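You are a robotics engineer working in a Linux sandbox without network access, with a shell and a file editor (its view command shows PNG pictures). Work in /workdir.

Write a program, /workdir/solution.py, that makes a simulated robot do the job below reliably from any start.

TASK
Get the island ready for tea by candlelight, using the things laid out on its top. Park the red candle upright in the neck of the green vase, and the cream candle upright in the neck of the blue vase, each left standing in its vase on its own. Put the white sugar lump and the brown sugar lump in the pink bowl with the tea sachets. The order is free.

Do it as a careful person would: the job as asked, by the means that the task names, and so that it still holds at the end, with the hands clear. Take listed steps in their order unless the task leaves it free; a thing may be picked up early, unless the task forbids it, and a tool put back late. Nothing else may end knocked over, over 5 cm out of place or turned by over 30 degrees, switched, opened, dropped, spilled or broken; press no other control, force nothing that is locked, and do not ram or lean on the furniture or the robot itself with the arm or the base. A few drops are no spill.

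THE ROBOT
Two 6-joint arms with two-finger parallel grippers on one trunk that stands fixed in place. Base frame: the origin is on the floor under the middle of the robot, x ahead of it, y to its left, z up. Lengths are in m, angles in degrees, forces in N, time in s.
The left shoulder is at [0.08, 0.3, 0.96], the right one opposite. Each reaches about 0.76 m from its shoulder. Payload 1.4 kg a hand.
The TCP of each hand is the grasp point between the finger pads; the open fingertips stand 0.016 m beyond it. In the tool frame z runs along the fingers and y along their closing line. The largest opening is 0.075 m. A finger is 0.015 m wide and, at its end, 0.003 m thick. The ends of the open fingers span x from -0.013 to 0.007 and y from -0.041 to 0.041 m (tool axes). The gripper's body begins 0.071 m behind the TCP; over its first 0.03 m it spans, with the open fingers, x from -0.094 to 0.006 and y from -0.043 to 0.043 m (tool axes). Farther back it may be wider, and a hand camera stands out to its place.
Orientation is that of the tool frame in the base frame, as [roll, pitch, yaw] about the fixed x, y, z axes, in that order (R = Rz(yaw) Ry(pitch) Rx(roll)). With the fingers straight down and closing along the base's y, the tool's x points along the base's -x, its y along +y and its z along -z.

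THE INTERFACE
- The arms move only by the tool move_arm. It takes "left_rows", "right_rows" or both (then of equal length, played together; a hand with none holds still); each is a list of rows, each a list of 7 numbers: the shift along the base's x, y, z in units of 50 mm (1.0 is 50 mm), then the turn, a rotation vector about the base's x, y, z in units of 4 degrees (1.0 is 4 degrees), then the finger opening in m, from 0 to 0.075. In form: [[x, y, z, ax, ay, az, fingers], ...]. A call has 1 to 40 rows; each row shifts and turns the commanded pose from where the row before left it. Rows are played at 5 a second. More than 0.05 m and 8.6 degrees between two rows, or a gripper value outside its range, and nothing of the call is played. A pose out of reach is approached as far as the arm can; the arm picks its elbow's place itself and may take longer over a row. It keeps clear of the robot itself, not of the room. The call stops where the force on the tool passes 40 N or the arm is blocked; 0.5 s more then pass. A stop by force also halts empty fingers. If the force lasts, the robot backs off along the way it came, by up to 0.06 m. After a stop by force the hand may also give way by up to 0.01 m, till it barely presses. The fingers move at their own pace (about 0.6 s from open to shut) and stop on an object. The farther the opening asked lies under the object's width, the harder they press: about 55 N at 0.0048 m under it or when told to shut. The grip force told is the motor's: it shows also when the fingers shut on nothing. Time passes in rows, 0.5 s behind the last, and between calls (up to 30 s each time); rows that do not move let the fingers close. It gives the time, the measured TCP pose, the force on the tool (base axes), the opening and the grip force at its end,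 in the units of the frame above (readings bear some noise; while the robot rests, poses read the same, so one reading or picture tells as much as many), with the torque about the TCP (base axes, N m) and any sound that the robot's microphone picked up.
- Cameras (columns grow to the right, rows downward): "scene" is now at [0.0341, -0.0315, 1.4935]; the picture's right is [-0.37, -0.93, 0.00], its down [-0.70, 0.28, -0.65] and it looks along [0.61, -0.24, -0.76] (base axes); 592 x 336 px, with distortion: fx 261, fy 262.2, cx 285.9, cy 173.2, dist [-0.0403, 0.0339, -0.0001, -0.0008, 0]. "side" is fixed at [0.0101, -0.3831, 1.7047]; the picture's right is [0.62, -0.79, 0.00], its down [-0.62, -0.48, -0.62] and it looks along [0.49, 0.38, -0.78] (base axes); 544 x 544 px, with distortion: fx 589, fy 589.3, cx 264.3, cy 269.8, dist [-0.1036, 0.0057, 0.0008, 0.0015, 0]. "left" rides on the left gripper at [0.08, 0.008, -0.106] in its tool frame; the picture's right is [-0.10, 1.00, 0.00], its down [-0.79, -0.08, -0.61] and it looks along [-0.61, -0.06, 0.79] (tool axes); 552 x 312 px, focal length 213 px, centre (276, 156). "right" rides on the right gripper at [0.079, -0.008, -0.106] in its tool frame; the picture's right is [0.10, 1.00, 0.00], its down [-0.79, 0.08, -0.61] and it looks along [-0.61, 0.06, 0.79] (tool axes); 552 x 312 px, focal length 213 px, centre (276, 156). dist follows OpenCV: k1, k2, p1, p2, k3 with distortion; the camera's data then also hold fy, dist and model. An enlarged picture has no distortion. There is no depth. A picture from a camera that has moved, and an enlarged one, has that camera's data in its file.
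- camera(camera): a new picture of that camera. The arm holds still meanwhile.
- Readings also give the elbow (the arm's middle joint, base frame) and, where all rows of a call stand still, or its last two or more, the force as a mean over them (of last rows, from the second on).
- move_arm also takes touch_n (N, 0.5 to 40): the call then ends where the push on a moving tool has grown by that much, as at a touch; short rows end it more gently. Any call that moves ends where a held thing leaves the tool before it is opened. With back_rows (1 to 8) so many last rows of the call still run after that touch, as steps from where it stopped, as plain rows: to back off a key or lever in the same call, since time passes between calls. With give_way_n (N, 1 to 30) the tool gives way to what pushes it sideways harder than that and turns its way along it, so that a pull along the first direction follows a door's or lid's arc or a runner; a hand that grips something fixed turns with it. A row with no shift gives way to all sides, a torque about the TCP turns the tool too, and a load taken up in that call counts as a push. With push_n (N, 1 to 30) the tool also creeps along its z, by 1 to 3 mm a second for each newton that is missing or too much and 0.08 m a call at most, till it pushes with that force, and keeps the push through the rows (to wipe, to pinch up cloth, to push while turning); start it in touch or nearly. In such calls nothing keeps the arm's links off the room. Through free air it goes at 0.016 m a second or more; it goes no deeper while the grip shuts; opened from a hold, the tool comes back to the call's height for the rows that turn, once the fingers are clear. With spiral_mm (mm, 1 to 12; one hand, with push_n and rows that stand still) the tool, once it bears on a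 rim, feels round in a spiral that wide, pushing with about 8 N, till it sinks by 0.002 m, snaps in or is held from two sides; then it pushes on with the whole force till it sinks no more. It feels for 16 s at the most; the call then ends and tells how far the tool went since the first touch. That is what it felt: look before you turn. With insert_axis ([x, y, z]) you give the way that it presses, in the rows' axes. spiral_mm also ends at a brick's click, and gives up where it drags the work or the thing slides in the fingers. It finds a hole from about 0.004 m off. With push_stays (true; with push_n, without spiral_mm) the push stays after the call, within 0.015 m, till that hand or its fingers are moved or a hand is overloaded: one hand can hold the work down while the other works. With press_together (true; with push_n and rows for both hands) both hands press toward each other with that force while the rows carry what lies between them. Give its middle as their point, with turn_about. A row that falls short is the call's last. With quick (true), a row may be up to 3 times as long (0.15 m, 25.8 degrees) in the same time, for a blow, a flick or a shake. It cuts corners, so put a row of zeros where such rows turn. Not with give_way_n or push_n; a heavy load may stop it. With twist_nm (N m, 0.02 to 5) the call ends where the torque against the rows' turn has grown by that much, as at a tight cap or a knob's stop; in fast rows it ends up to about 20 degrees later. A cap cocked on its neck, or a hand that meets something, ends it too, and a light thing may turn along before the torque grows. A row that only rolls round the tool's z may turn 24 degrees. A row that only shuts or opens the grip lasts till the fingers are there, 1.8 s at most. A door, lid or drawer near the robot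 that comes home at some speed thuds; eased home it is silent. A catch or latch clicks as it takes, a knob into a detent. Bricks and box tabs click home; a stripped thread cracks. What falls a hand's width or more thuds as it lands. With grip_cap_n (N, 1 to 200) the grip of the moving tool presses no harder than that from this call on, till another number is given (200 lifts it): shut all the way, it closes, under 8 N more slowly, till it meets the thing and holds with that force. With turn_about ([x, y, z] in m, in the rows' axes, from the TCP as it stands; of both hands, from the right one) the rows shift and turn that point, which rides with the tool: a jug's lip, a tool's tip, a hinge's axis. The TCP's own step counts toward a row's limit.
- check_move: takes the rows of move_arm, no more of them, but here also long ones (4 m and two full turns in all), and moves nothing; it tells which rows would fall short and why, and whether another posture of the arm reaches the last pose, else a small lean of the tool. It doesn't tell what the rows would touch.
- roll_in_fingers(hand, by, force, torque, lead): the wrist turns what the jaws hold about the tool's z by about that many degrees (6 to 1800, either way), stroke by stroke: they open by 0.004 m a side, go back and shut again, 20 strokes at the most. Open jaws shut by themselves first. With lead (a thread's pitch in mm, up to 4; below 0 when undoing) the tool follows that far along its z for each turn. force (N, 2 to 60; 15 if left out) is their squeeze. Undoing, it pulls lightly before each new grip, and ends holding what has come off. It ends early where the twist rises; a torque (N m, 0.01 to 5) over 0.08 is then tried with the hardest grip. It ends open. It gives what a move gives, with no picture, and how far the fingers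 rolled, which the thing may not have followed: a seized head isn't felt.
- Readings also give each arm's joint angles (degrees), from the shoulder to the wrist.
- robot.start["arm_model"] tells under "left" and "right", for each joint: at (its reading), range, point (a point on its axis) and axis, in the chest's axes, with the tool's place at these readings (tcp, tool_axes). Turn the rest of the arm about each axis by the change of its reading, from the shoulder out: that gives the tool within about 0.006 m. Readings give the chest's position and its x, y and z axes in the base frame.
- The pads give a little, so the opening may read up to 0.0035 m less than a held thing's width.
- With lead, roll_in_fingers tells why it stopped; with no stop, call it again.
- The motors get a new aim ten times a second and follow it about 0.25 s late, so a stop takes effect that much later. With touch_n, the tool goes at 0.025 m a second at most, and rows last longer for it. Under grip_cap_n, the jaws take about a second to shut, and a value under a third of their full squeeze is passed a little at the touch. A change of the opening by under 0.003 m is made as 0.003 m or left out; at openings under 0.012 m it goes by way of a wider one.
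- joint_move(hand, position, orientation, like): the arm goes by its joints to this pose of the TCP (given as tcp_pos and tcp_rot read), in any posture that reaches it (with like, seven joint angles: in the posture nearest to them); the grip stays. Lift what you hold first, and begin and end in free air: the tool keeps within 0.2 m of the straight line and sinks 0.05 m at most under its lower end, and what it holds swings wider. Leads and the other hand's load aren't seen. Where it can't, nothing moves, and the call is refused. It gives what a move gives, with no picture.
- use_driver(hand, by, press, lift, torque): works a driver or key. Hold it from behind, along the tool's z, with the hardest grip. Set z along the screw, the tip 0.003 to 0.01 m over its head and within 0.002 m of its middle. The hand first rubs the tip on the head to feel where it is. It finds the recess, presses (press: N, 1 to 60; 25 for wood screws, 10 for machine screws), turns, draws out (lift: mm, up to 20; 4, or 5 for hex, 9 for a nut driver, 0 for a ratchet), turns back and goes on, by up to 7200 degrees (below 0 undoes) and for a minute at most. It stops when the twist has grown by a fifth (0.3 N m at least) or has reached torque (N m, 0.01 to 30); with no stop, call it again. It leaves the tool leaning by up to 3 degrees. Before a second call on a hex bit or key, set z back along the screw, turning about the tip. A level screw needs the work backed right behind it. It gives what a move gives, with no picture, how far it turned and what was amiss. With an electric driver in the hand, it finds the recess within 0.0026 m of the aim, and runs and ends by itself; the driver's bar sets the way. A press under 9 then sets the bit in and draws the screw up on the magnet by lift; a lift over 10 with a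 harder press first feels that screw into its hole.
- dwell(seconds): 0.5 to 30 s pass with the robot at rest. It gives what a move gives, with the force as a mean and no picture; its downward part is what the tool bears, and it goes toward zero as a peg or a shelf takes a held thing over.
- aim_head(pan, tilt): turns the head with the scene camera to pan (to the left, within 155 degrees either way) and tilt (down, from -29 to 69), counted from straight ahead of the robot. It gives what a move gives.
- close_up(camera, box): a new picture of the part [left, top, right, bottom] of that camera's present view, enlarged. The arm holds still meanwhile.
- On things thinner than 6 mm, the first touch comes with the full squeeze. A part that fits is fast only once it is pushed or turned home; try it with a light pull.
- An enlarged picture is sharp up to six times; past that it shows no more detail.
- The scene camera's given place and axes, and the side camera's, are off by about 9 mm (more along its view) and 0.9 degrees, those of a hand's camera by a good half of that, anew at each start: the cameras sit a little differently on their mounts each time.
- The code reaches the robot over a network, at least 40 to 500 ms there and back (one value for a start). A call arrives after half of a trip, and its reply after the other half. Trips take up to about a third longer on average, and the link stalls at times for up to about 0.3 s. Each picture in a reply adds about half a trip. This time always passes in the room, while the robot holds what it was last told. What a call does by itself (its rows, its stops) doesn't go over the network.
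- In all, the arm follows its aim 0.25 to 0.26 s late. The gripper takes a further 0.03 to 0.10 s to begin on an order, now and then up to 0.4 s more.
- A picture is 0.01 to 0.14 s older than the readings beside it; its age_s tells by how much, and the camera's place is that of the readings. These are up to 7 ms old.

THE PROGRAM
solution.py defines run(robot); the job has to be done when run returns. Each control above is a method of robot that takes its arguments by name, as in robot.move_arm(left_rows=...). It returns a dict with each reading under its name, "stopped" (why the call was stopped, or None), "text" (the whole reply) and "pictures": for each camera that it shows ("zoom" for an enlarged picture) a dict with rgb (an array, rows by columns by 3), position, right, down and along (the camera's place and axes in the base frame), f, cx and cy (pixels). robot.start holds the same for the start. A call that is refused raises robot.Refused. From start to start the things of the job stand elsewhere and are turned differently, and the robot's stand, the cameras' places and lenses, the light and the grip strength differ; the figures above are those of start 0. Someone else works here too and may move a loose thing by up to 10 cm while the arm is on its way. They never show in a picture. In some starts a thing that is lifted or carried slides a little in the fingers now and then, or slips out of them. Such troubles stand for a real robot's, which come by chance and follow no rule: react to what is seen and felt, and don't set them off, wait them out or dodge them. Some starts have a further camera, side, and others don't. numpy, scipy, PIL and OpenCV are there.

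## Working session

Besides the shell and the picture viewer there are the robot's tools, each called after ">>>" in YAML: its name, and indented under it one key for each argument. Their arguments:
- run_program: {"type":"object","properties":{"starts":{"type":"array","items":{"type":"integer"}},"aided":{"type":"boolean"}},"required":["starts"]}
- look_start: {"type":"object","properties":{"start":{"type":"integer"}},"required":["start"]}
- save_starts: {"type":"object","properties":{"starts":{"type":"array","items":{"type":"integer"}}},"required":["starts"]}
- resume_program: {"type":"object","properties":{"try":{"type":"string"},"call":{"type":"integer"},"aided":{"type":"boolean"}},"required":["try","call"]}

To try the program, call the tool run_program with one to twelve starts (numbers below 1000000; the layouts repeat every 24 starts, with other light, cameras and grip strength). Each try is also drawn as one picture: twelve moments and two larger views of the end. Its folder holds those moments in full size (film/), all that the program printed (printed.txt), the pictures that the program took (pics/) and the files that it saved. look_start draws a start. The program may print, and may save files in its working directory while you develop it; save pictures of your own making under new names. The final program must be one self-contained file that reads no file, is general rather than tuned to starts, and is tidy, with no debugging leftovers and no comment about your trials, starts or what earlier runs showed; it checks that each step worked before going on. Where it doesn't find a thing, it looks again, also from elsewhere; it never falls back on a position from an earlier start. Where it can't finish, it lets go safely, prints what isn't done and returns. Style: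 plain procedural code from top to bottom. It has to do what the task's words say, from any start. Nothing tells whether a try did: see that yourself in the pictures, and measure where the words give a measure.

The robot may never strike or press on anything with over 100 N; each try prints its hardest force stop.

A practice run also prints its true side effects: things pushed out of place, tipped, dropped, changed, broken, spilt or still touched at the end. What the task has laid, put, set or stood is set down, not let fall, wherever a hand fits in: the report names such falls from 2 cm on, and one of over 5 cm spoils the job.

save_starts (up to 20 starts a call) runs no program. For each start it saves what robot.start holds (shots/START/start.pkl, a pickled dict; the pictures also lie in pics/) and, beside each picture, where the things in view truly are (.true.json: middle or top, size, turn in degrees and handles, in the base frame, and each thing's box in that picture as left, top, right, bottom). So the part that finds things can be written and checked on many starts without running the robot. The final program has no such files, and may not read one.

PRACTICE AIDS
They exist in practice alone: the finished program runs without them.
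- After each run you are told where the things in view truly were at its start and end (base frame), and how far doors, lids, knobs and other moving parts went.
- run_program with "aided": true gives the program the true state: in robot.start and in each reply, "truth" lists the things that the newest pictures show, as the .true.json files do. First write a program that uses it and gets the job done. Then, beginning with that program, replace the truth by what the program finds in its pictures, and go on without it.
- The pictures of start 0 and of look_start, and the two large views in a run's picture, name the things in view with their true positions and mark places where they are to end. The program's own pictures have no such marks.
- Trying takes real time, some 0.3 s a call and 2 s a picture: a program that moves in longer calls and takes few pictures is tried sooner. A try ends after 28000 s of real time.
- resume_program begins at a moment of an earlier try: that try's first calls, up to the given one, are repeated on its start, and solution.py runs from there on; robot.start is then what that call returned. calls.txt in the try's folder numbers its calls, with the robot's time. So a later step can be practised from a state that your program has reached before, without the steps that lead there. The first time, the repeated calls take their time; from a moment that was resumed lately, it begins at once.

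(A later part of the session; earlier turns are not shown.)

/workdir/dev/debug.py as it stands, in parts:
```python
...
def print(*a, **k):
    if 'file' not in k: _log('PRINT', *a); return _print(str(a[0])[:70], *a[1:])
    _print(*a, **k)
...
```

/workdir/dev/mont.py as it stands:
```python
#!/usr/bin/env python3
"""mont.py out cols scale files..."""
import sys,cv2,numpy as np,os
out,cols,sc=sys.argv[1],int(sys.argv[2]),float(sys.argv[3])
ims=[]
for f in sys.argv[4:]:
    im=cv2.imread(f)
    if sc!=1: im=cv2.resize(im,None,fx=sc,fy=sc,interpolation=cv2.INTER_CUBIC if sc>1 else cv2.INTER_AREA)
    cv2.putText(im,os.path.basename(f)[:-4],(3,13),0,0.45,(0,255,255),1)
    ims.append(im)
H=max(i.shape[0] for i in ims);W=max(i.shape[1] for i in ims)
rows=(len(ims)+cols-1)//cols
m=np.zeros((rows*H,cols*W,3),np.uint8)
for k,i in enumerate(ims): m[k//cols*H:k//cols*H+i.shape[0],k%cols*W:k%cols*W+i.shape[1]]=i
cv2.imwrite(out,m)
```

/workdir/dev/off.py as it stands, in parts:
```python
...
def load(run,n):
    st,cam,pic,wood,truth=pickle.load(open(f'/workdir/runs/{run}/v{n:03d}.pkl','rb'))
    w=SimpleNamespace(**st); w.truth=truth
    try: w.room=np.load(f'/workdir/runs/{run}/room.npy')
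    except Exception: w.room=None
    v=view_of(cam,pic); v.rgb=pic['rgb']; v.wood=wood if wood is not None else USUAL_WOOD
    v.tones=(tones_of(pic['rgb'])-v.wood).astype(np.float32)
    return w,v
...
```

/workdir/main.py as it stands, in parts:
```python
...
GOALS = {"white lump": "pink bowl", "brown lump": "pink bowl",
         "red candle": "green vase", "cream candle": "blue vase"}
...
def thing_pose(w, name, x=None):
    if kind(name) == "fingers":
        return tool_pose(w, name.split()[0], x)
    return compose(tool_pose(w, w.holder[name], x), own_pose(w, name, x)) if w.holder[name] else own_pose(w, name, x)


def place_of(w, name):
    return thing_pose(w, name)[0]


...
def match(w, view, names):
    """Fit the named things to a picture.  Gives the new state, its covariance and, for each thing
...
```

>>> run_program:
  starts: [698,709,711,715,716,717,718,719,699,702,710,714]

```text
start 698: the program ran to its end; ended at 598 s after 309 calls; force stops 0; side effects: none; picture: runs/033_start698/film.png
truly, at the start (base frame, m): dinner candle middle [0.545, 0.21, 0.92], turned -180.0 degrees; dinner candle middle [0.545, 0.29, 0.92], turned -180.0 degrees; vase top [0.6, 0.39, 0.914], turned -180.0 degrees; sugar lump middle [0.447, 0.34, 0.917], turned 157.0 degrees; tea bowl middle [0.818, 0.245, 0.955], turned 180.0 degrees; brown sugar lump middle [0.445, 0.104, 0.917], turned 78.0 degrees; vase middle [0.6, 0.39, 0.99], turned -180.0 degrees; front left burner cap middle [0.64, -0.365, 0.941], turned -180.0 degrees; vase middle [0.6, 0.1, 0.99], turned -180.0 degrees; top island drawer middle [0.619, -0.52, 0.761], slid to 0.0 (shut 0.0, open 0.445); near island cupboard door middle [0.425, 0.175, 0.508], turned to 0.0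 degrees (shut 0.0, open 100.0); left pan support middle [0.74, -0.365, 0.942], turned -90.0 degrees
truly, at the end (base frame, m): dinner candle middle [0.6, 0.099, 1.019], turned -158.0 degrees; dinner candle middle [0.601, 0.388, 1.019], turned -39.0 degrees; vase top [0.6, 0.39, 0.914], turned -180.0 degrees; sugar lump middle [0.794, 0.255, 0.973], turned 49.0 degrees; tea bowl middle [0.818, 0.245, 0.955], turned -180.0 degrees; brown sugar lump middle [0.799, 0.237, 0.972], turned 74.0 degrees; rear right hob knob middle [0.497, -0.595, 0.928], turned to 0.0 degrees (shut 0.0, open 150.0); front left hob knob middle [0.497, -0.525, 0.928], turned to 0.0 degrees (shut 0.0, open 150.0); front right hob knob middle [0.497, -0.665, 0.928], turned to 0.0 degrees (shut 0.0, open 150.0); rear left hob knob middle [0.497, -0.455, 0.928], turned to 0.0 degrees (shut 0.0, open 150.0)
truly, parts that move: top island drawer slides from 0 (shut) to 445 (open) mm: 0 at the start, 0 to 0 on the way, 0 at the end; near island cupboard door turns from 0 (shut) to 100 (open) degrees: 0 at the start, 0 to 0 on the way, 0 at the end; front left hob knob turns from 0 (shut) to 150 (open) degrees: 0 at the start, 0 to 0 on the way, 0 at the end; rear right hob knob turns from 0 (shut) to 150 (open) degrees: 0 at the start, 0 to 0 on the way, 0 at the end; rear left hob knob turns from 0 (shut) to 150 (open) degrees: 0 at the start, 0 to 0 on the way, 0 at the end; front right hob knob turns from 0 (shut) to 150 (open) degrees: 0 at the start, 0 to 0 on the way, 0 at the end
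setback: the cream candle has slipped out of the fingers
calls 309 pics 142 t 597.6 cpu 58

start 709: the program ran to its end; ended at 638 s after 287 calls; force stops 0; side effects: none; picture: runs/033_start709/film.png
truly, at the start (base frame, m): dinner candle middle [0.545, 0.21, 0.92], turned -180.0 degrees; dinner candle middle [0.545, 0.29, 0.92], turned -180.0 degrees; sugar lump middle [0.423, 0.395, 0.917], turned -159.0 degrees; tea bowl middle [0.818, 0.245, 0.955], turned 180.0 degrees; brown sugar lump middle [0.439, -0.006, 0.917], turned -126.0 degrees; rear left hob knob middle [0.497, -0.455, 0.928], turned to 0.0 degrees (shut 0.0, open 150.0); front left hob knob middle [0.497, -0.525, 0.928], turned to 0.0 degrees (shut 0.0, open 150.0); vase middle [0.6, 0.39, 0.99], turned -180.0 degrees; front left burner cap middle [0.64, -0.365, 0.941], turned -180.0 degrees; vase middle [0.6, 0.1, 0.99], turned -180.0 degrees; top island drawer middle [0.619, -0.52, 0.761], slid to 0.0 (shut 0.0, open 0.445); near island cupboard door middle [0.425, 0.175, 0.508], turned to 0.0 degrees (shut 0.0, open 100.0); left pan support middle [0.74, -0.365, 0.942], turned -90.0 degrees
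truly, at the end (base frame, m): dinner candle middle [0.598, 0.101, 1.019], turned -149.0 degrees; dinner candle middle [0.599, 0.386, 1.019], turned -39.0 degrees; sugar lump middle [0.794, 0.256, 0.973], turned 49.0 degrees; tea bowl middle [0.818, 0.245, 0.955], turned 180.0 degrees; brown sugar lump middle [0.799, 0.234, 0.972], turned -107.0 degrees; rear right hob knob middle [0.497, -0.595, 0.928], turned to 0.0 degrees (shut 0.0, open 150.0); front left hob knob middle [0.497, -0.525, 0.928], turned to 0.0 degrees (shut 0.0, open 150.0); front right hob knob middle [0.497, -0.665, 0.928], turned to 0.0 degrees (shut 0.0, open 150.0); rear left hob knob middle [0.497, -0.455, 0.928], turned to 0.0 degrees (shut 0.0, open 150.0)
truly, parts that move: rear left hob knob turns from 0 (shut) to 150 (open) degrees: 0 at the start, 0 to 0 on the way, 0 at the end; front left hob knob turns from 0 (shut) to 150 (open) degrees: 0 at the start, 0 to 0 on the way, 0 at the end; top island drawer slides from 0 (shut) to 445 (open) mm: 0 at the start, 0 to 0 on the way, 0 at the end; near island cupboard door turns from 0 (shut) to 100 (open) degrees: 0 at the start, 0 to 0 on the way, 0 at the end; rear right hob knob turns from 0 (shut) to 150 (open) degrees: 0 at the start, 0 to 0 on the way, 0 at the end; front right hob knob turns from 0 (shut) to 150 (open) degrees: 0 at the start, 0 to 0 on the way, 0 at the end
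calls 287 pics 129 t 636.5 cpu 56

start 711: the program ran to its end; ended at 672 s after 284 calls; force stops 0; side effects: none; picture: runs/033_start711/film.png
truly, at the start (base frame, m): dinner candle middle [0.495, -0.09, 0.92], turned -180.0 degrees; dinner candle middle [0.495, -0.01, 0.92], turned -180.0 degrees; vase top [0.55, 0.09, 0.914], turned -180.0 degrees; sugar lump middle [0.449, 0.077, 0.917], turned -31.0 degrees; tea bowl middle [0.768, -0.055, 0.955], turned 180.0 degrees; brown sugar lump middle [0.407, -0.282, 0.917], turned 76.0 degrees; vase middle [0.55, 0.09, 0.99], turned -180.0 degrees; vase middle [0.55, -0.2, 0.99], turned -180.0 degrees; rear left hob knob middle [0.447, -0.755, 0.928], turned to 0.0 degrees (shut 0.0, open 150.0); front left burner cap middle [0.59, -0.665, 0.941], turned -180.0 degrees
truly, at the end (base frame, m): dinner candle middle [0.552, -0.2, 1.019], turned -136.0 degrees; dinner candle middle [0.559, 0.093, 1.019], turned -160.0 degrees; vase top [0.55, 0.09, 0.914], turned 180.0 degrees; sugar lump middle [0.761, -0.047, 0.973], turned -58.0 degrees; tea bowl middle [0.768, -0.055, 0.955], turned 180.0 degrees; brown sugar lump middle [0.745, -0.06, 0.972], turned 120.0 degrees; rear left hob knob middle [0.447, -0.755, 0.928], turned to 0.0 degrees (shut 0.0, open 150.0)
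truly, parts that move: rear left hob knob turns from 0 (shut) to 150 (open) degrees: 0 at the start, 0 to 0 on the way, 0 at the end; front left hob knob turns from 0 (shut) to 150 (open) degrees: 0 at the start, 0 to 0 on the way, 0 at the end
calls 284 pics 129 t 670.6 cpu 64

start 715: the program ran to its end; ended at 631 s after 287 calls; force stops 0; side effects: none; picture: runs/033_start715/film.png
truly, at the start (base frame, m): dinner candle middle [0.59, 0.11, 0.92], turned -135.0 degrees; dinner candle middle [0.534, 0.166, 0.92], turned -135.0 degrees; sugar lump middle [0.421, 0.113, 0.917], turned 146.0 degrees; tea bowl middle [0.759, 0.327, 0.955], turned -135.0 degrees; brown sugar lump middle [0.665, -0.112, 0.917], turned -96.0 degrees; vase middle [0.502, 0.276, 0.99], turned -135.0 degrees
truly, at the end (base frame, m): dinner candle middle [0.708, 0.069, 1.019], turned -126.0 degrees; dinner candle middle [0.5, 0.274, 1.019], turned -106.0 degrees; sugar lump middle [0.755, 0.34, 0.975], turned 95.0 degrees; tea bowl middle [0.759, 0.327, 0.955], turned -135.0 degrees; brown sugar lump middle [0.754, 0.316, 0.973], turned -85.0 degrees
truly, parts that move: near island cupboard door turns from 0 (shut) to 100 (open) degrees: 0 at the start, 0 to 0 on the way, 0 at the end
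calls 287 pics 125 t 630.4 cpu 58

start 716: the program ran to its end; ended at 560 s after 286 calls; force stops 0; side effects: none; picture: runs/033_start716/film.png
truly, at the start (base frame, m): dinner candle middle [0.495, -0.09, 0.92], turned -180.0 degrees; dinner candle middle [0.495, -0.01, 0.92], turned -180.0 degrees; sugar lump middle [0.402, 0.154, 0.917], turned -25.0 degrees; tea bowl middle [0.768, -0.055, 0.955], turned 180.0 degrees; brown sugar lump middle [0.529, -0.29, 0.917], turned 59.0 degrees; vase middle [0.55, 0.09, 0.99], turned -180.0 degrees; vase middle [0.55, -0.2, 0.99], turned -180.0 degrees; rear left hob knob middle [0.447, -0.755, 0.928], turned to 0.0 degrees (shut 0.0, open 150.0); front left burner cap middle [0.59, -0.665, 0.941], turned -180.0 degrees
truly, at the end (base frame, m): dinner candle middle [0.549, -0.203, 1.019], turned -113.0 degrees; dinner candle middle [0.549, 0.088, 1.019], turned -51.0 degrees; sugar lump middle [0.765, -0.044, 0.973], turned -56.0 degrees; tea bowl middle [0.768, -0.055, 0.955], turned -180.0 degrees; brown sugar lump middle [0.749, -0.059, 0.973], turned 50.0 degrees; rear left hob knob middle [0.447, -0.755, 0.928], turned to 0.0 degrees (shut 0.0, open 150.0)
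truly, parts that move: rear left hob knob turns from 0 (shut) to 150 (open) degrees: 0 at the start, 0 to 0 on the way, 0 at the end; near island cupboard door turns from 0 (shut) to 100 (open) degrees: 0 at the start, 0 to 0 on the way, 0 at the end
calls 286 pics 129 t 560.0 cpu 64

start 717: the program ran to its end; ended at 550 s after 260 calls; force stops 0; side effects: none; picture: runs/033_start717/film.png
truly, at the start (base frame, m): dinner candle middle [0.59, 0.11, 0.92], turned -135.0 degrees; dinner candle middle [0.534, 0.166, 0.92], turned -135.0 degrees; sugar lump middle [0.428, 0.207, 0.917], turned -172.0 degrees; tea bowl middle [0.759, 0.327, 0.955], turned -135.0 degrees; brown sugar lump middle [0.599, -0.004, 0.917], turned -90.0 degrees; vase middle [0.502, 0.276, 0.99], turned -135.0 degrees
truly, at the end (base frame, m): dinner candle middle [0.707, 0.071, 1.019], turned -145.0 degrees; dinner candle middle [0.504, 0.275, 1.019], turned -56.0 degrees; sugar lump middle [0.762, 0.343, 0.975], turned -84.0 degrees; tea bowl middle [0.759, 0.327, 0.955], turned -135.0 degrees; brown sugar lump middle [0.755, 0.316, 0.972], turned -97.0 degrees
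truly, parts that move: near island cupboard door turns from 0 (shut) to 100 (open) degrees: 0 at the start, 0 to 0 on the way, 0 at the end
calls 260 pics 116 t 549.3 cpu 48

start 718: the program ran to its end; ended at 608 s after 290 calls; force stops 0; side effects: none; picture: runs/033_start718/film.png
truly, at the start (base frame, m): dinner candle middle [0.495, -0.09, 0.92], turned -180.0 degrees; dinner candle middle [0.495, -0.01, 0.92], turned -180.0 degrees; sugar lump middle [0.414, 0.135, 0.917], turned -63.0 degrees; tea bowl middle [0.768, -0.055, 0.955], turned 180.0 degrees; brown sugar lump middle [0.397, -0.241, 0.917], turned 132.0 degrees; vase middle [0.55, 0.09, 0.99], turned -180.0 degrees; vase middle [0.55, -0.2, 0.99], turned -180.0 degrees; rear left hob knob middle [0.447, -0.755, 0.928], turned to 0.0 degrees (shut 0.0, open 150.0); front left burner cap middle [0.59, -0.665, 0.941], turned -180.0 degrees
truly, at the end (base frame, m): dinner candle middle [0.55, -0.202, 1.019], turned -159.0 degrees; dinner candle middle [0.548, 0.089, 1.019], turned -108.0 degrees; sugar lump middle [0.748, -0.057, 0.972], turned -88.0 degrees; tea bowl middle [0.768, -0.055, 0.955], turned 179.0 degrees; brown sugar lump middle [0.729, -0.024, 0.953], turned -49.0 degrees; rear left hob knob middle [0.447, -0.755, 0.928], turned to 0.0 degrees (shut 0.0, open 150.0)
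truly, parts that move: rear left hob knob turns from 0 (shut) to 150 (open) degrees: 0 at the start, 0 to 0 on the way, 0 at the end; near island cupboard door turns from 0 (shut) to 100 (open) degrees: 0 at the start, 0 to 0 on the way, 0 at the end; front left hob knob turns from 0 (shut) to 150 (open) degrees: 0 at the start, 0 to 0 on the way, 0 at the end
calls 290 pics 129 t 607.5 cpu 64

start 719: the program ran to its end; ended at 649 s after 284 calls; force stops 0; side effects: none; picture: runs/033_start719/film.png
truly, at the start (base frame, m): dinner candle middle [0.495, -0.09, 0.92], turned -180.0 degrees; dinner candle middle [0.495, -0.01, 0.92], turned -180.0 degrees; vase top [0.55, 0.09, 0.914], turned -180.0 degrees; sugar lump middle [0.422, 0.118, 0.917], turned 0.0 degrees; tea bowl middle [0.768, -0.055, 0.955], turned 180.0 degrees; brown sugar lump middle [0.479, -0.186, 0.917], turned -59.0 degrees; vase middle [0.55, 0.09, 0.99], turned -180.0 degrees; vase middle [0.55, -0.2, 0.99], turned -180.0 degrees; front left burner cap middle [0.59, -0.665, 0.941], turned -180.0 degrees
truly, at the end (base frame, m): dinner candle middle [0.553, -0.2, 1.019], turned -166.0 degrees; dinner candle middle [0.552, 0.09, 1.019], turned -80.0 degrees; vase top [0.55, 0.09, 0.914], turned 180.0 degrees; sugar lump middle [0.763, -0.044, 0.973], turned -55.0 degrees; tea bowl middle [0.768, -0.055, 0.955], turned -180.0 degrees; brown sugar lump middle [0.747, -0.056, 0.972], turned -62.0 degrees; rear left hob knob middle [0.447, -0.755, 0.928], turned to 0.0 degrees (shut 0.0, open 150.0)
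truly, parts that move: rear left hob knob turns from 0 (shut) to 150 (open) degrees: 0 at the start, 0 to 0 on the way, 0 at the end; near island cupboard door turns from 0 (shut) to 100 (open) degrees: 0 at the start, 0 to 0 on the way, 0 at the end
calls 284 pics 129 t 647.6 cpu 61

start 699: the program ran to its end; ended at 664 s after 283 calls; force stops 0; side effects: none; picture: runs/033_start699/film.png
truly, at the start (base frame, m): dinner candle middle [0.495, -0.14, 0.92], turned -180.0 degrees; dinner candle middle [0.495, -0.06, 0.92], turned -180.0 degrees; vase top [0.55, 0.04, 0.914], turned -180.0 degrees; sugar lump middle [0.385, 0.123, 0.917], turned 137.0 degrees; tea bowl middle [0.768, -0.105, 0.955], turned 180.0 degrees; brown sugar lump middle [0.402, -0.196, 0.917], turned -106.0 degrees; vase middle [0.55, -0.25, 0.99], turned -180.0 degrees; vase middle [0.55, 0.04, 0.99], turned -180.0 degrees; near island cupboard door middle [0.375, -0.175, 0.508], turned to 0.0 degrees (shut 0.0, open 100.0)
truly, at the end (base frame, m): dinner candle middle [0.548, -0.252, 1.019], turned -121.0 degrees; dinner candle middle [0.552, 0.037, 1.019], turned 171.0 degrees; vase top [0.55, 0.04, 0.914], turned 180.0 degrees; sugar lump middle [0.757, -0.099, 0.973], turned 117.0 degrees; tea bowl middle [0.768, -0.105, 0.955], turned 180.0 degrees; brown sugar lump middle [0.743, -0.133, 0.967], turned -63.0 degrees
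truly, parts that move: near island cupboard door turns from 0 (shut) to 100 (open) degrees: 0 at the start, 0 to 0 on the way, 0 at the end; rear left hob knob turns from 0 (shut) to 150 (open) degrees: 0 at the start, 0 to 0 on the way, 0 at the end
calls 283 pics 129 t 662.5 cpu 64

start 702: the program ran to its end; ended at 663 s after 303 calls; force stops 0; side effects: none; picture: runs/033_start702/film.png
truly, at the start (base frame, m): dinner candle middle [0.495, -0.14, 0.92], turned -180.0 degrees; dinner candle middle [0.495, -0.06, 0.92], turned -180.0 degrees; vase top [0.55, 0.04, 0.914], turned -180.0 degrees; sugar lump middle [0.41, 0.083, 0.917], turned -172.0 degrees; tea bowl middle [0.768, -0.105, 0.955], turned 180.0 degrees; brown sugar lump middle [0.52, -0.328, 0.917], turned -44.0 degrees; vase middle [0.55, -0.25, 0.99], turned -180.0 degrees; vase middle [0.55, 0.04, 0.99], turned -180.0 degrees; near island cupboard door middle [0.375, -0.175, 0.508], turned to 0.0 degrees (shut 0.0, open 100.0)
truly, at the end (base frame, m): dinner candle middle [0.55, -0.252, 1.019], turned -95.0 degrees; dinner candle middle [0.55, 0.039, 1.019], turned -60.0 degrees; vase top [0.55, 0.04, 0.914], turned -180.0 degrees; sugar lump middle [0.762, -0.097, 0.973], turned -154.0 degrees; tea bowl middle [0.768, -0.105, 0.955], turned 180.0 degrees; brown sugar lump middle [0.767, -0.121, 0.972], turned -99.0 degrees
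truly, parts that move: near island cupboard door turns from 0 (shut) to 100 (open) degrees: 0 at the start, 0 to 0 on the way, 0 at the end
setback: the red candle moved
calls 303 pics 139 t 661.6 cpu 72

start 710: the program ran to its end; ended at 609 s after 287 calls; force stops 0; side effects: none; picture: runs/033_start710/film.png
truly, at the start (base frame, m): dinner candle middle [0.495, -0.14, 0.92], turned -180.0 degrees; dinner candle middle [0.495, -0.06, 0.92], turned -180.0 degrees; sugar lump middle [0.433, 0.102, 0.917], turned -164.0 degrees; tea bowl middle [0.768, -0.105, 0.955], turned 180.0 degrees; brown sugar lump middle [0.396, -0.208, 0.917], turned -30.0 degrees; vase middle [0.55, -0.25, 0.99], turned -180.0 degrees; vase middle [0.55, 0.04, 0.99], turned -180.0 degrees; near island cupboard door middle [0.375, -0.175, 0.508], turned to 0.0 degrees (shut 0.0, open 100.0)
truly, at the end (base frame, m): dinner candle middle [0.551, -0.25, 1.019], turned -89.0 degrees; dinner candle middle [0.55, 0.037, 1.019], turned -92.0 degrees; sugar lump middle [0.757, -0.089, 0.973], turned -153.0 degrees; tea bowl middle [0.768, -0.105, 0.955], turned 180.0 degrees; brown sugar lump middle [0.746, -0.125, 0.971], turned -134.0 degrees
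truly, parts that move: near island cupboard door turns from 0 (shut) to 100 (open) degrees: 0 at the start, 0 to 0 on the way, 0 at the end; rear left hob knob turns from 0 (shut) to 150 (open) degrees: 0 at the start, 0 to 0 on the way, 0 at the end
calls 287 pics 129 t 608.7 cpu 66

start 714: the program ran to its end; ended at 617 s after 310 calls; force stops 0; side effects: none; picture: runs/033_start714/film.png
truly, at the start (base frame, m): dinner candle middle [0.495, -0.14, 0.92], turned -180.0 degrees; dinner candle middle [0.495, -0.06, 0.92], turned -180.0 degrees; vase top [0.55, 0.04, 0.914], turned -180.0 degrees; sugar lump middle [0.438, 0.08, 0.917], turned 2.0 degrees; tea bowl middle [0.768, -0.105, 0.955], turned 180.0 degrees; brown sugar lump middle [0.454, -0.187, 0.917], turned 107.0 degrees; vase middle [0.55, -0.25, 0.99], turned -180.0 degrees; vase middle [0.55, 0.04, 0.99], turned -180.0 degrees; near island cupboard door middle [0.375, -0.175, 0.508], turned to 0.0 degrees (shut 0.0, open 100.0)
truly, at the end (base frame, m): dinner candle middle [0.55, -0.25, 1.019], turned -140.0 degrees; dinner candle middle [0.551, 0.039, 1.019], turned -82.0 degrees; vase top [0.55, 0.04, 0.914], turned -180.0 degrees; sugar lump middle [0.763, -0.094, 0.973], turned 27.0 degrees; tea bowl middle [0.768, -0.105, 0.955], turned -180.0 degrees; brown sugar lump middle [0.763, -0.113, 0.973], turned 89.0 degrees
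truly, parts that move: near island cupboard door turns from 0 (shut) to 100 (open) degrees: 0 at the start, 0 to 0 on the way, 0 at the end; rear left hob knob turns from 0 (shut) to 150 (open) degrees: 0 at the start, 0 to 0 on the way, 0 at the end
setback: the cream candle has slipped out of the fingers
calls 310 pics 142 t 616.0 cpu 70
```

```bash
cd /workdir && python3 dev/lumps.py 033_ | sort | cut -c1-190; python3 dev/settles.py 033_; grep -h -E "PRINT|RESYNC|reach" runs/033_*/log.txt | cut -c1-200; python3 dev/drift.py 2>/dev/null | grep 033_ | cut -c1-200 | head -30
```

```text
A 033_start699 brown right rel [-13.5 -17.9  74.9] ang [15.4 20.4  0.4] 0.13 miss [1.1 0.5 0.6] end [-28. -28.] moved 18.0 
A 033_start699 white right rel [-12.9  12.7  75. ] ang [ 18.4  17.5 -16. ] 0.07 miss [0.9 0.7 2.1] end [-5.  5.] moved 11.0 
A 033_start702 brown right rel [ -4.7 -15.3  72.7] ang [ 1.9 20.8 19.3] 0.03 miss [ 0.5 -0.  -2.7] end [  0. -16.] moved 5.0 
A 033_start702 white right rel [-11.3  13.1  73.3] ang [ 16.6  19.8 -14.2] 0.03 miss [ 1.3 -0.4 -1.9] end [-0.  8.] moved 13.0 
A 033_start710 brown right rel [-14.3 -13.9  72.4] ang [17.  20.9  0.5] 0.13 miss [ 0.7 -1.  -2.3] end [-21. -20.] moved 10.0 
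A 033_start710 white right rel [-12.4  12.5  74.7] ang [ 22.6  17.5 -15.7] 0.10 miss [-1.3 -1.6 -0.4] end [-5.  8.] moved 9.0 
A 033_start714 brown right rel [ -4.8 -14.   75.1] ang [ 3.  20.2 17.9] 0.10 miss [ 0.8 -0.7  1.7] end [-1. -9.] moved 6.0 
A 033_start714 white right rel [-11.   13.1  73.4] ang [ 18.4  19.4 -13.8] 0.06 miss [-0.2  0.3 -1.5] end [-2. 11.] moved 9.0 
C 033_start698 brown left rel [-16.2 -11.4  80.2] ang [-12.9  12.6  18.3] 0.40 miss [ 0.4  0.1 -0.6] end [-17.  -7.] moved 5.0 
C 033_start698 white left rel [-19.2  19.7  79.4] ang [  0.6  15.  -21.3] 0.39 miss [0.5 0.3 1.2] end [-14.  14.] moved 7.0 
C 033_start709 brown left rel [-11.4 -13.   79. ] ang [-10.9  13.2  19.6] 0.29 miss [-0.4  0.2  1.5] end [-16. -10.] moved 5.0 
C 033_start709 white left rel [-17.7  18.2  76.9] ang [  3.1  16.2 -18. ] 0.37 miss [-1.1 -0.2 -0.6] end [-14.  13.] moved 6.0 
D 033_start715 brown left rel [ -0.4 -17.2  74.5] ang [-20.7  23.9  12.2] 0.04 miss [ 0.9  0.9 -1.4] end [ -1. -10.] moved 7.0 
D 033_start715 white left rel [-0.9 11.8 72.4] ang [ 3.7 26.4 -0. ] 0.00 miss [ 0.5 -0.1  0.9] end [ 0. 11.] moved 1.0 
D 033_start717 brown left rel [ -3.  -10.6  73. ] ang [ 2.6 26.2  8.4] 0.00 miss [-0.9  1.2 -0.7] end [ -2. -10.] moved 1.0 
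D 033_start717 white left rel [-1.1 11.7 74.3] ang [ 6.6 24.8 -0. ] 0.01 miss [ 0.4 -0.  -3.1] end [ 6. 12.] moved 8.0 
E 033_start711 brown right rel [-23.1  -2.6  73.5] ang [18.7 19.1 -7.3] 0.19 miss [ 1.4 -0.6 -1.1] end [-21.  -5.] moved 3.0 
E 033_start711 white right rel [-14.9  12.4  78. ] ang [ 23.5  14.1 -18.8] 0.21 miss [ 0.6 -1.3 -0.1] end [-2.  8.] moved 14.0 
E 033_start716 brown right rel [-20.9  -1.1  76.3] ang [19.6 19.5 -8.5] 0.13 miss [-0.6 -0.9 -0.2] end [-16.  -4.] moved 6.0 
E 033_start716 white right rel [-12.7  12.5  77.4] ang [ 24.   15.4 -17.9] 0.23 miss [ 0.5 -1.9  1.1] end [ 1. 11.] moved 14.0 
E 033_start718 brown right rel [-25.5  20.1  78.8] ang [ 24.7  14.4 -15.9] 0.33 miss [ 0.5  0.6 -3.3] end [-54.  29.] moved 30.0 <<<
E 033_start718 white right rel [-22.6  -0.8  77.8] ang [ 8.8 15.6 13.4] 0.40 miss [0.3 0.2 2.3] end [-16.  -2.] moved 7.0 
E 033_start719 brown right rel [-22.7   2.5  76.9] ang [ 19.8  17.1 -13.5] 0.11 miss [ 0.3  0.6 -1.7] end [-20.  -1.] moved 4.0 
E 033_start719 white right rel [-15.2  12.6  77.6] ang [ 23.6  13.  -19.7] 0.30 miss [-0.9  0.1  0.6] end [ 1. 11.] moved 16.0 
pick ok  290 tries [162  58  47  21   2] P [ 4.8 14.5 18.1] R [0.8 1.8 2.4]
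    miss after try 2 128 [2.2 4.7 8.4 9.2]
    miss after try 3 70 [2.5 4.5 6.8 7.7]
    miss after try 5 2 [2.2 2.8 2.9 2.9]
set_down ok  69 tries [40 23  6] P [ 4.5 15.9 17.7] R [0.8 2.3 2.5]
    miss after try 2 29 [ 2.9  6.9  9.5 10.1]
    miss after try 3 6 [1.8 3.  3.1 3.1]
put_in_bowl ok  72 tries [45 17  8  2] P [ 8.5 16.  16.1] R [0.6 1.3 1.4]
    miss after try 2 27 [2.4 4.6 5.2 5.2]
    miss after try 3 10 [3.2 4.7 8.3 8.7]
stand_in_vase ok  144 tries [81 45 15  3] P [ 8.4 20.1 23.9] R [1.3 2.7 3. ]
    miss after try 2 63 [2.1 4.5 7.5 8.1]
    miss after try 3 18 [2.6 6.1 7.4 7.4]
    foot [0.9 2.4 3.4 3.5]
[]
[c172 t344 cpu31]    travelled left lead [ 0.3  0.9 -2.3  0.6 -0.   0.6] RESYNC
[c215 t425 cpu39] PRINT setback: the cream candle has slipped out of the fingers
[c126 t279 cpu27] PRINT setback: the red candle moved
[c267 t587 cpu64]    travelled right lead [-0.1  1.2 -2.1  0.6 -0.3 -0.4] RESYNC
[c172 t381 cpu43]    travelled left lead [-0.1 -0.9  2.7 -1.4  0.2  0.5] RESYNC
[c198 t425 cpu46]    travelled left lead [-0.1  1.  -2.6  2.4 -0.6 -0.8] RESYNC
[c256 t546 cpu60]    travelled right lead [ 0.2  1.1 -2.3  0.1  0.2 -0.1] RESYNC
[c258 t555 cpu60]    travelled left lead [ 0.3  1.4 -1.5  2.1  1.2  2.4] RESYNC
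[c284 t599 cpu64]    travelled left lead [-0.1  1.1 -2.3  1.3 -1.1 -0.2] RESYNC
[c203 t418 cpu47]    travelled right lead [ 0.2  1.8 -2.5  1.4 -0.3  0. ] RESYNC
[c217 t436 cpu48] PRINT setback: the cream candle has slipped out of the fingers
[c280 t561 cpu64]    travelled left lead [-0.4  0.4  1.1 -2.6  0.1 -1. ] RESYNC
[c306 t605 cpu68]    travelled left lead [ 0.7  1.6 -3.3  2.2  0.1 -0.5] RESYNC
[c218 t481 cpu46]    travelled right lead [ 0.5  1.2 -2.2  0.6  0.7  0.4] RESYNC
[c125 t276 cpu27]    travelled right lead [ 0.5  1.8 -2.1  1.2  0.7  0.2] RESYNC
[c158 t342 cpu36]    travelled right lead [-0.3  1.1 -2.   2.2 -0.7 -0.1] RESYNC
```

View /workdir/runs/033_start711/film.png

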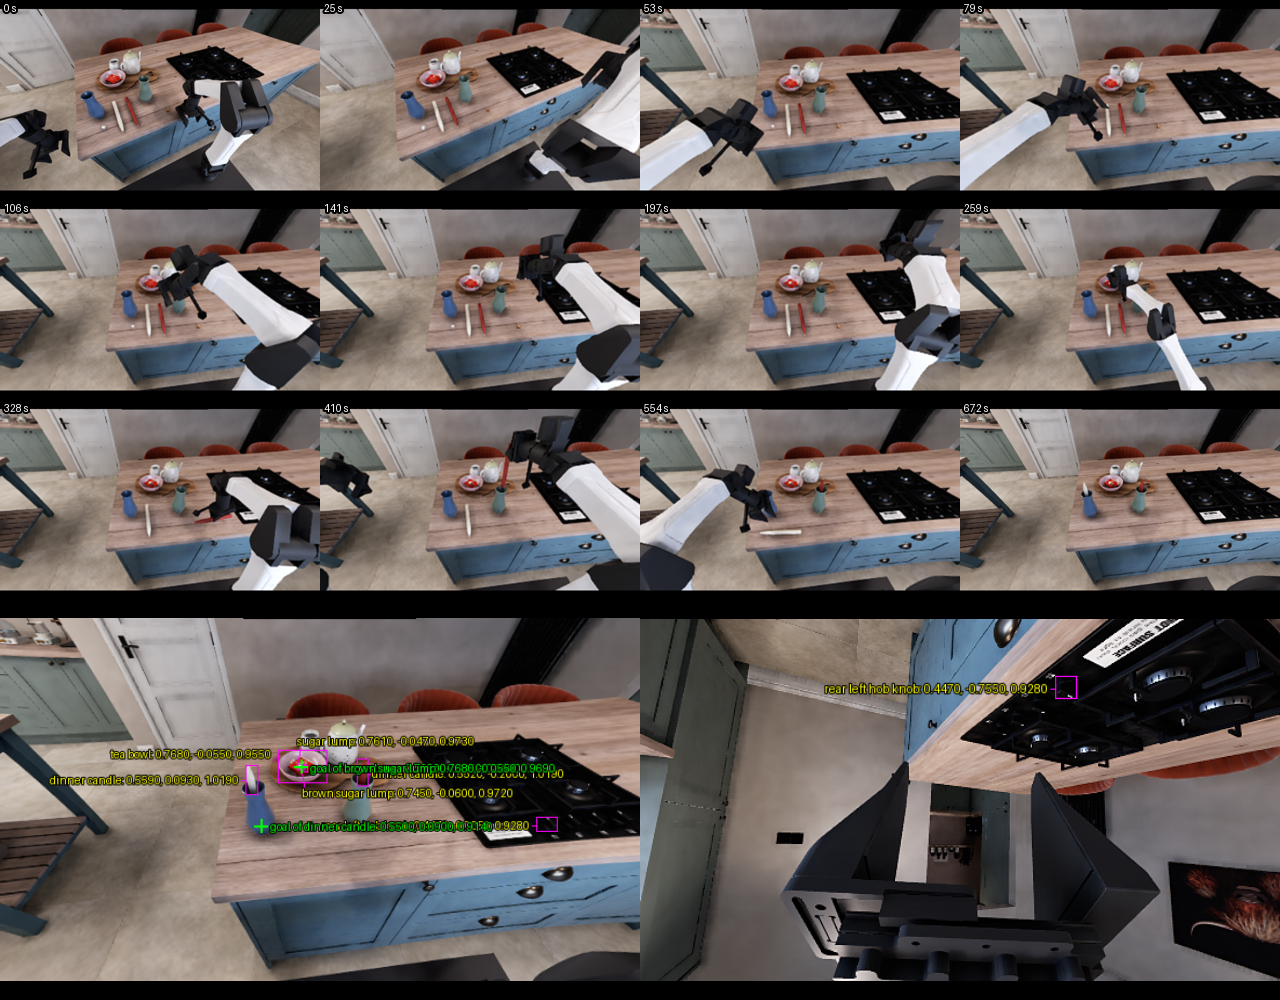

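```bash
cd /workdir && cat > dev/leans.py <<'EOF'
import sys,re,glob; sys.path.insert(0,'/workdir/dev')
from off import *
pat=sys.argv[1]
res=[]
for d in sorted(glob.glob('/workdir/runs/0*')):
    run=d.split('/')[-1]
    if not re.match(pat,run): continue
    fs=sorted(glob.glob(d+'/v*.pkl'))
    if not fs: continue
    w,v=load(run,int(fs[-1][-7:-4]))
    for n in ('red candle','cream candle'):
        if n in w.turned:
            p,R=thing_pose(w,n); res.append((np.degrees(np.arccos(R[2,0])),run,n,np.linalg.norm((p-place_of(w,GOALS[n]))[:2])*1000))
res.sort(reverse=True)
for r in res[:12]: print('%.1f %s %s %.1f'%r)
print(len(res),np.percentile([r[0] for r in res],[50,90,99]))
EOF
python3 dev/leans.py '0(19|20|26|32|33)_'; grep -n -A60 ">> stand_in_vase .* cream" runs/033_start711/log.txt | grep -E "plan_vase|glide|settled|AT GOAL|move|check_load" | cut -c1-220 | tail -32; ls runs/033_start711/v12[4-9]*jpg
```

```text
3.0 033_start711 red candle 0.4
2.5 019_start237 cream candle 5.8
2.5 033_start711 cream candle 2.9
2.3 032_start646 cream candle 2.6
2.2 033_start718 red candle 3.1
2.2 032_start646 red candle 2.4
2.1 019_start236 red candle 1.3
2.0 019_start221 red candle 0.9
2.0 026_start547 cream candle 4.9
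2.0 020_start321 cream candle 2.1
1.9 032_start627 red candle 0.8
1.9 026_start547 red candle 1.6
120 [0.916 1.839 2.49 ]
473-[c258 t609 cpu60] check_load v117 cream candle [67.8  0.2 16.5] -> [68.9  0.2 15.4] turn [ 0.   0.7 -0.3] at [ 546.5   83.  1203. ]
474-[c258 t609 cpu61]   plan_vase left [-27.9   1. ] 4 0.01
477-[c261 t619 cpu61]    move left 12 q [19.6, 8.1, 0.0, 74.0, 13.0, 81.3, 2.2] F [4.1, -0.7, 2.2] w 0.0195 53.7   
478-[c261 t619 cpu61]    glide asked [ 3.3 -2.6  7.4 -6.   7.7  0.8] miss [  4.7  -0.4 -10.1] dq [ 0.1  0.9  0.2  0.2 -0.1  0.4] lead [ 0.2 -0.8  0.1 -1.4  0.3  0.1]
479-[c262 t621 cpu61]    move left 5 q [19.6, 7.4, 0.0, 74.3, 12.4, 81.3, 2.4] F [1.8, -0.8, 0.0] w 0.0195 54.1   
480-[c262 t621 cpu61]    glide asked [-0.1 -0.9 -0.2 -0.2  0.1 -0.4] miss [ 1.5  0.4 -2.9] dq [ 0.1  0.1  0.4 -0.3 -0.   0.3] lead [ 0.1 -1.  -0.3 -1.1  0.4 -0.2]
481-[c263 t622 cpu61]    move left 3 q [19.5, 7.4, 0.0, 74.2, 12.5, 80.8, 2.6] F [0.2, -0.9, -1.8] w 0.0195 54.0   
482-[c263 t622 cpu61]    glide asked [-0.1 -0.1 -0.4  0.3  0.  -0.3] miss [ 1.   0.  -2.6] dq [ 0.2  0.1  0.3 -0.2  0.4 -0. ] lead [-0.  -1.1 -0.6 -0.9 -0.  -0.1]
483-[c263 t622 cpu61]    settled 3.7
486-[c266 t629 cpu61]    move left 21 q [19.5, 3.6, 0.0, 88.0, -0.1, 81.3, 2.3] F [3.2, -1.8, 1.7] w 0.0195 53.9   
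487-[c266 t629 cpu61]    glide asked [ -0.   -3.6  14.8 -13.3  -0.4   0.9] miss [-0.7  2.   5.4] dq [ 0.2 -0.2 -0.9  0.8 -0.2 -0.3] lead [-0.  -0.9  0.4 -1.7  0.1  0.4]
488-[c267 t630 cpu61]    move left 4 q [19.6, 3.6, 0.0, 89.0, -1.0, 81.1, 2.0] F [1.7, -1.9, 1.9] w 0.0195 53.8   
489-[c267 t630 cpu61]    glide asked [-0.2  0.2  0.9 -0.8  0.2  0.3] miss [-0.3  0.5  0.9] dq [ 0.  -0.1  0.1 -0.1  0.  -0. ] lead [-0.1 -0.8  0.3 -1.6  0.1  0.4]
490-[c267 t630 cpu61]    settled 1.5
493-[c270 t635 cpu61]    move left 10 q [19.8, 3.4, 0.0, 99.4, -10.6, 81.1, 1.3] F [3.9, -0.9, 1.2] w 0.0195 54.0   
494-[c270 t635 cpu61]    glide asked [ -0.1  -0.3  10.6 -10.1  -0.1   0.9] miss [ 0.3  0.4 -1.2] dq [ 0.1  0.1 -0.2  0.5  0.1  0. ] lead [-0.1 -0.9  0.5 -2.1 -0.1  0.6]
495-[c270 t635 cpu61]    settled 2.5
498-[c273 t640 cpu62]    move left 13 q [19.8, 3.8, 0.0, 112.2, -25.9, 81.2, 0.8] F [-1.1, -0.6, 1.7] w 0.0195 53.8   
499-[c273 t640 cpu62]    glide asked [ -0.1   1.6  12.7 -15.1  -0.2   0.4] miss [-2.6  2.8 10.6] dq [ 0.2 -1.2  0.2 -0.3  0.1  0.5] lead [-0.1  0.4  0.4 -1.8 -0.3  0.5]
500-[c274 t642 cpu62]    move left 5 q [19.8, 5.0, 0.0, 112.6, -26.8, 81.2, 0.9] F [0.0, 0.6, 0.6] w 0.0195 53.7   
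501-[c274 t642 cpu62]    glide asked [-0.2  1.2 -0.2  0.3 -0.1 -0.5] miss [ 0.7  0.8 -0.9] dq [ 0.1  0.1  0.5 -1.2  0.2  0.4] lead [-0.2  0.2 -0.2 -0.7 -0.4  0.1]
502-[c274 t642 cpu62]    settled 3.5
505-[c277 t646 cpu62]    move left 8 q [20.0, 6.4, 0.0, 114.9, -28.3, 81.4, 0.8] F [-1.1, 0.3, 1.5] w 0.0195 54.1   
506-[c277 t646 cpu62]    glide asked [-0.1  1.4  2.5 -1.7 -0.2 -0.2] miss [0.4 0.4 1.1] dq [-0.  -0.  -0.2  0.2 -0.2  0.2] lead [-0.2  0.3  0.  -0.9 -0.3 -0.1]
507-[c277 t646 cpu62]    settled 2.0
508-[c278 t648 cpu62]    move left 5 q [20.0, 6.4, 0.0, 114.9, -28.9, 81.7, 1.1] F [-0.8, 1.1, -0.1] w 0.075 0.0   
509-[c279 t651 cpu62]    move left 12 q [18.9, -5.8, 0.0, 122.5, -24.0, 80.3, 0.8] F [2.7, -2.7, 0.3] w 0.075 0.0   
510-[c279 t651 cpu62]    glide asked [  1.3 -13.2   7.7   6.1   1.5   0.3] miss [ 3.7 -1.7 -2.3] dq [-0.1  1.  -0.1 -1.2 -0.1  0.1] lead [ 0.  -0.7  0.2  0.9  0.   0.1]
513-[c280 t659 cpu62]    move left 32 q [-70.3, -14.1, 0.0, 74.8, 74.3, 88.7, 2.6] F [1.4, -0.4, -3.0] w 0.075 0.0   
516-[c281 t666 cpu63]    move right 22 q [-34.3, -3.3, 0.0, 75.2, 58.1, 69.1, -47.2] F [2.8, -1.5, 3.2] w 0.075 0.1   
517-[c282 t671 cpu63]    move right 21 q [-68.8, -14.4, 0.0, 75.0, 73.6, 89.3, -0.7] F [0.9, 0.0, 1.2] w 0.075 0.1   
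520-[c283 t671 cpu63] AT GOAL cream candle True at [ 553.6   91.9 1022.3]
runs/033_start711/v124_right.jpg
runs/033_start711/v125_scene.jpg
runs/033_start711/v126_right.jpg
runs/033_start711/v127_scene.jpg
runs/033_start711/v128_scene.jpg
runs/033_start711/v129_scene.jpg
```

```bash
cd /workdir && python3 dev/mont.py /tmp/m.png 2 1.0 runs/033_start711/v126_right.jpg runs/033_start711/v127_scene.jpg runs/033_start711/v128_scene.jpg runs/033_start711/v129_scene.jpg; ls runs/033_start711/film; sed -n '500,525p' runs/033_start711/log.txt | cut -c1-250
```

```text
00_0s.png
01_25s.png
02_53s.png
03_79s.png
04_106s.png
05_141s.png
06_197s.png
07_259s.png
08_328s.png
09_410s.png
10_554s.png
11_672s.png
[c274 t642 cpu62]    move left 5 q [19.8, 5.0, 0.0, 112.6, -26.8, 81.2, 0.9] F [0.0, 0.6, 0.6] w 0.0195 53.7   
[c274 t642 cpu62]    glide asked [-0.2  1.2 -0.2  0.3 -0.1 -0.5] miss [ 0.7  0.8 -0.9] dq [ 0.1  0.1  0.5 -1.2  0.2  0.4] lead [-0.2  0.2 -0.2 -0.7 -0.4  0.1]
[c274 t642 cpu62]    settled 3.5
[c275 t642 cpu62] v126 right f765 blue vase 0.67 at [551.5  90.2 909.7] 
[c276 t642 cpu62] v127 scene f876 blue vase 0.82 at [551.5  90.1 909.7]; pink bowl 0.95 at [770.7 -55.6 910.5]; cream candle 0.97 at [ 554.6   90.1 1046.3] 
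[c277 t646 cpu62]    move left 8 q [20.0, 6.4, 0.0, 114.9, -28.3, 81.4, 0.8] F [-1.1, 0.3, 1.5] w 0.0195 54.1   
[c277 t646 cpu62]    glide asked [-0.1  1.4  2.5 -1.7 -0.2 -0.2] miss [0.4 0.4 1.1] dq [-0.  -0.  -0.2  0.2 -0.2  0.2] lead [-0.2  0.3  0.  -0.9 -0.3 -0.1]
[c277 t646 cpu62]    settled 2.0
[c278 t648 cpu62]    move left 5 q [20.0, 6.4, 0.0, 114.9, -28.9, 81.7, 1.1] F [-0.8, 1.1, -0.1] w 0.075 0.0   
[c279 t651 cpu62]    move left 12 q [18.9, -5.8, 0.0, 122.5, -24.0, 80.3, 0.8] F [2.7, -2.7, 0.3] w 0.075 0.0   
[c279 t651 cpu62]    glide asked [  1.3 -13.2   7.7   6.1   1.5   0.3] miss [ 3.7 -1.7 -2.3] dq [-0.1  1.  -0.1 -1.2 -0.1  0.1] lead [ 0.  -0.7  0.2  0.9  0.   0.1]
[c279 t651 cpu62] >> find cream candle
[c279 t651 cpu62] route left to [ 70. -15.  75.  75.   0.   0.] clear [ 43.8  39.1  71.3 106.8  97.4  83.5  69.2  58.8  53.9] min 39 cpu 0.0
[c280 t659 cpu62]    move left 32 q [-70.3, -14.1, 0.0, 74.8, 74.3, 88.7, 2.6] F [1.4, -0.4, -3.0] w 0.075 0.0   
[c280 t659 cpu62]    travelled left lead [ 0.6 -0.6 -0.2  0.5  0.3  0.3] 
[c280 t659 cpu63] route right to [-70. -15.  75.  75.   0.   0.] clear [ 67.6  52.6  60.7 121.5 112.7  95.6  74.7  59.3  53.5] min 39 cpu 1.4
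[c281 t666 cpu63]    move right 22 q [-34.3, -3.3, 0.0, 75.2, 58.1, 69.1, -47.2] F [2.8, -1.5, 3.2] w 0.075 0.1   
[c282 t671 cpu63]    move right 21 q [-68.8, -14.4, 0.0, 75.0, 73.6, 89.3, -0.7] F [0.9, 0.0, 1.2] w 0.075 0.1   
[c282 t671 cpu63]    travelled right lead [-0.9 -0.2  0.1  0.6 -0.6 -0.5] 
[c283 t671 cpu63] v128 scene f876 blue vase 0.86 at [551.5  90.  909.7]; cream candle 0.98 at [ 553.6   91.9 1022.3] 
[c283 t671 cpu63] AT GOAL cream candle True at [ 553.6   91.9 1022.3]
[c283 t671 cpu63] >> fetch
[c284 t671 cpu64] v129 scene f794 blue vase 0.87 at [551.5  90.  909.7]; green vase 0.90 at [ 551.4 -201.3  909.7]; pink bowl 0.95 at [770.7 -55.8 910.5]; red candle 0.96 at [ 551.5 -201.2 1019.2]; cream candle 0.98 at [ 553.4   91.9 1022.5] 
[c284 t671 cpu64] >> clear_hand left
[c284 t671 cpu64] >> clear_hand right
[c284 t671 cpu64] scene mount [-2.9 -2.2 17.  -0.2 -0.1  0.7] +- [1.  0.9 0.7 0.1 0.1 0.1]
```

View /tmp/m.png

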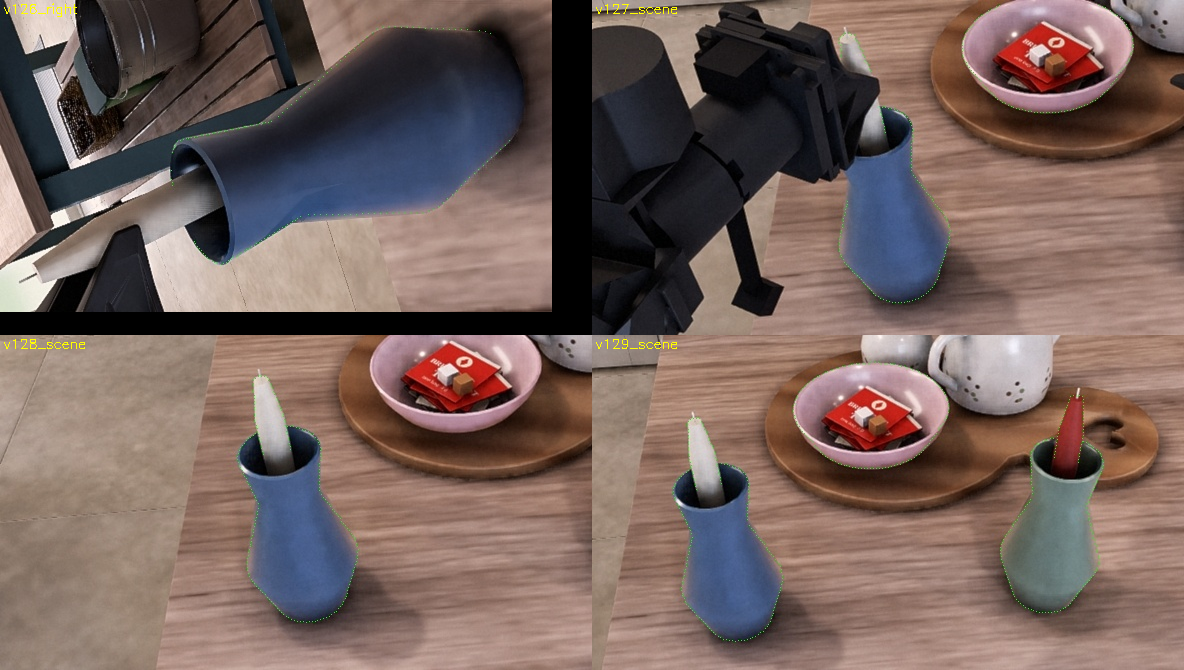

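```bash
cd /workdir && cp main.py solution.py && md5sum main.py solution.py dev/main_033.py && grep -n -E "open\(|pickle|truth|imwrite|DEV|start [0-9]|trial run|debug" solution.py; grep -n "print(" solution.py; python3 -m pyflakes solution.py 2>/dev/null
```

```text
a33adef0cf027a5d2657791a27fbd8f1  main.py
a33adef0cf027a5d2657791a27fbd8f1  solution.py
a33adef0cf027a5d2657791a27fbd8f1  dev/main_033.py
1599:            print("setback:", setback)
1612:            print(f"not done: the {name} has not been seen in the {goal}")
```

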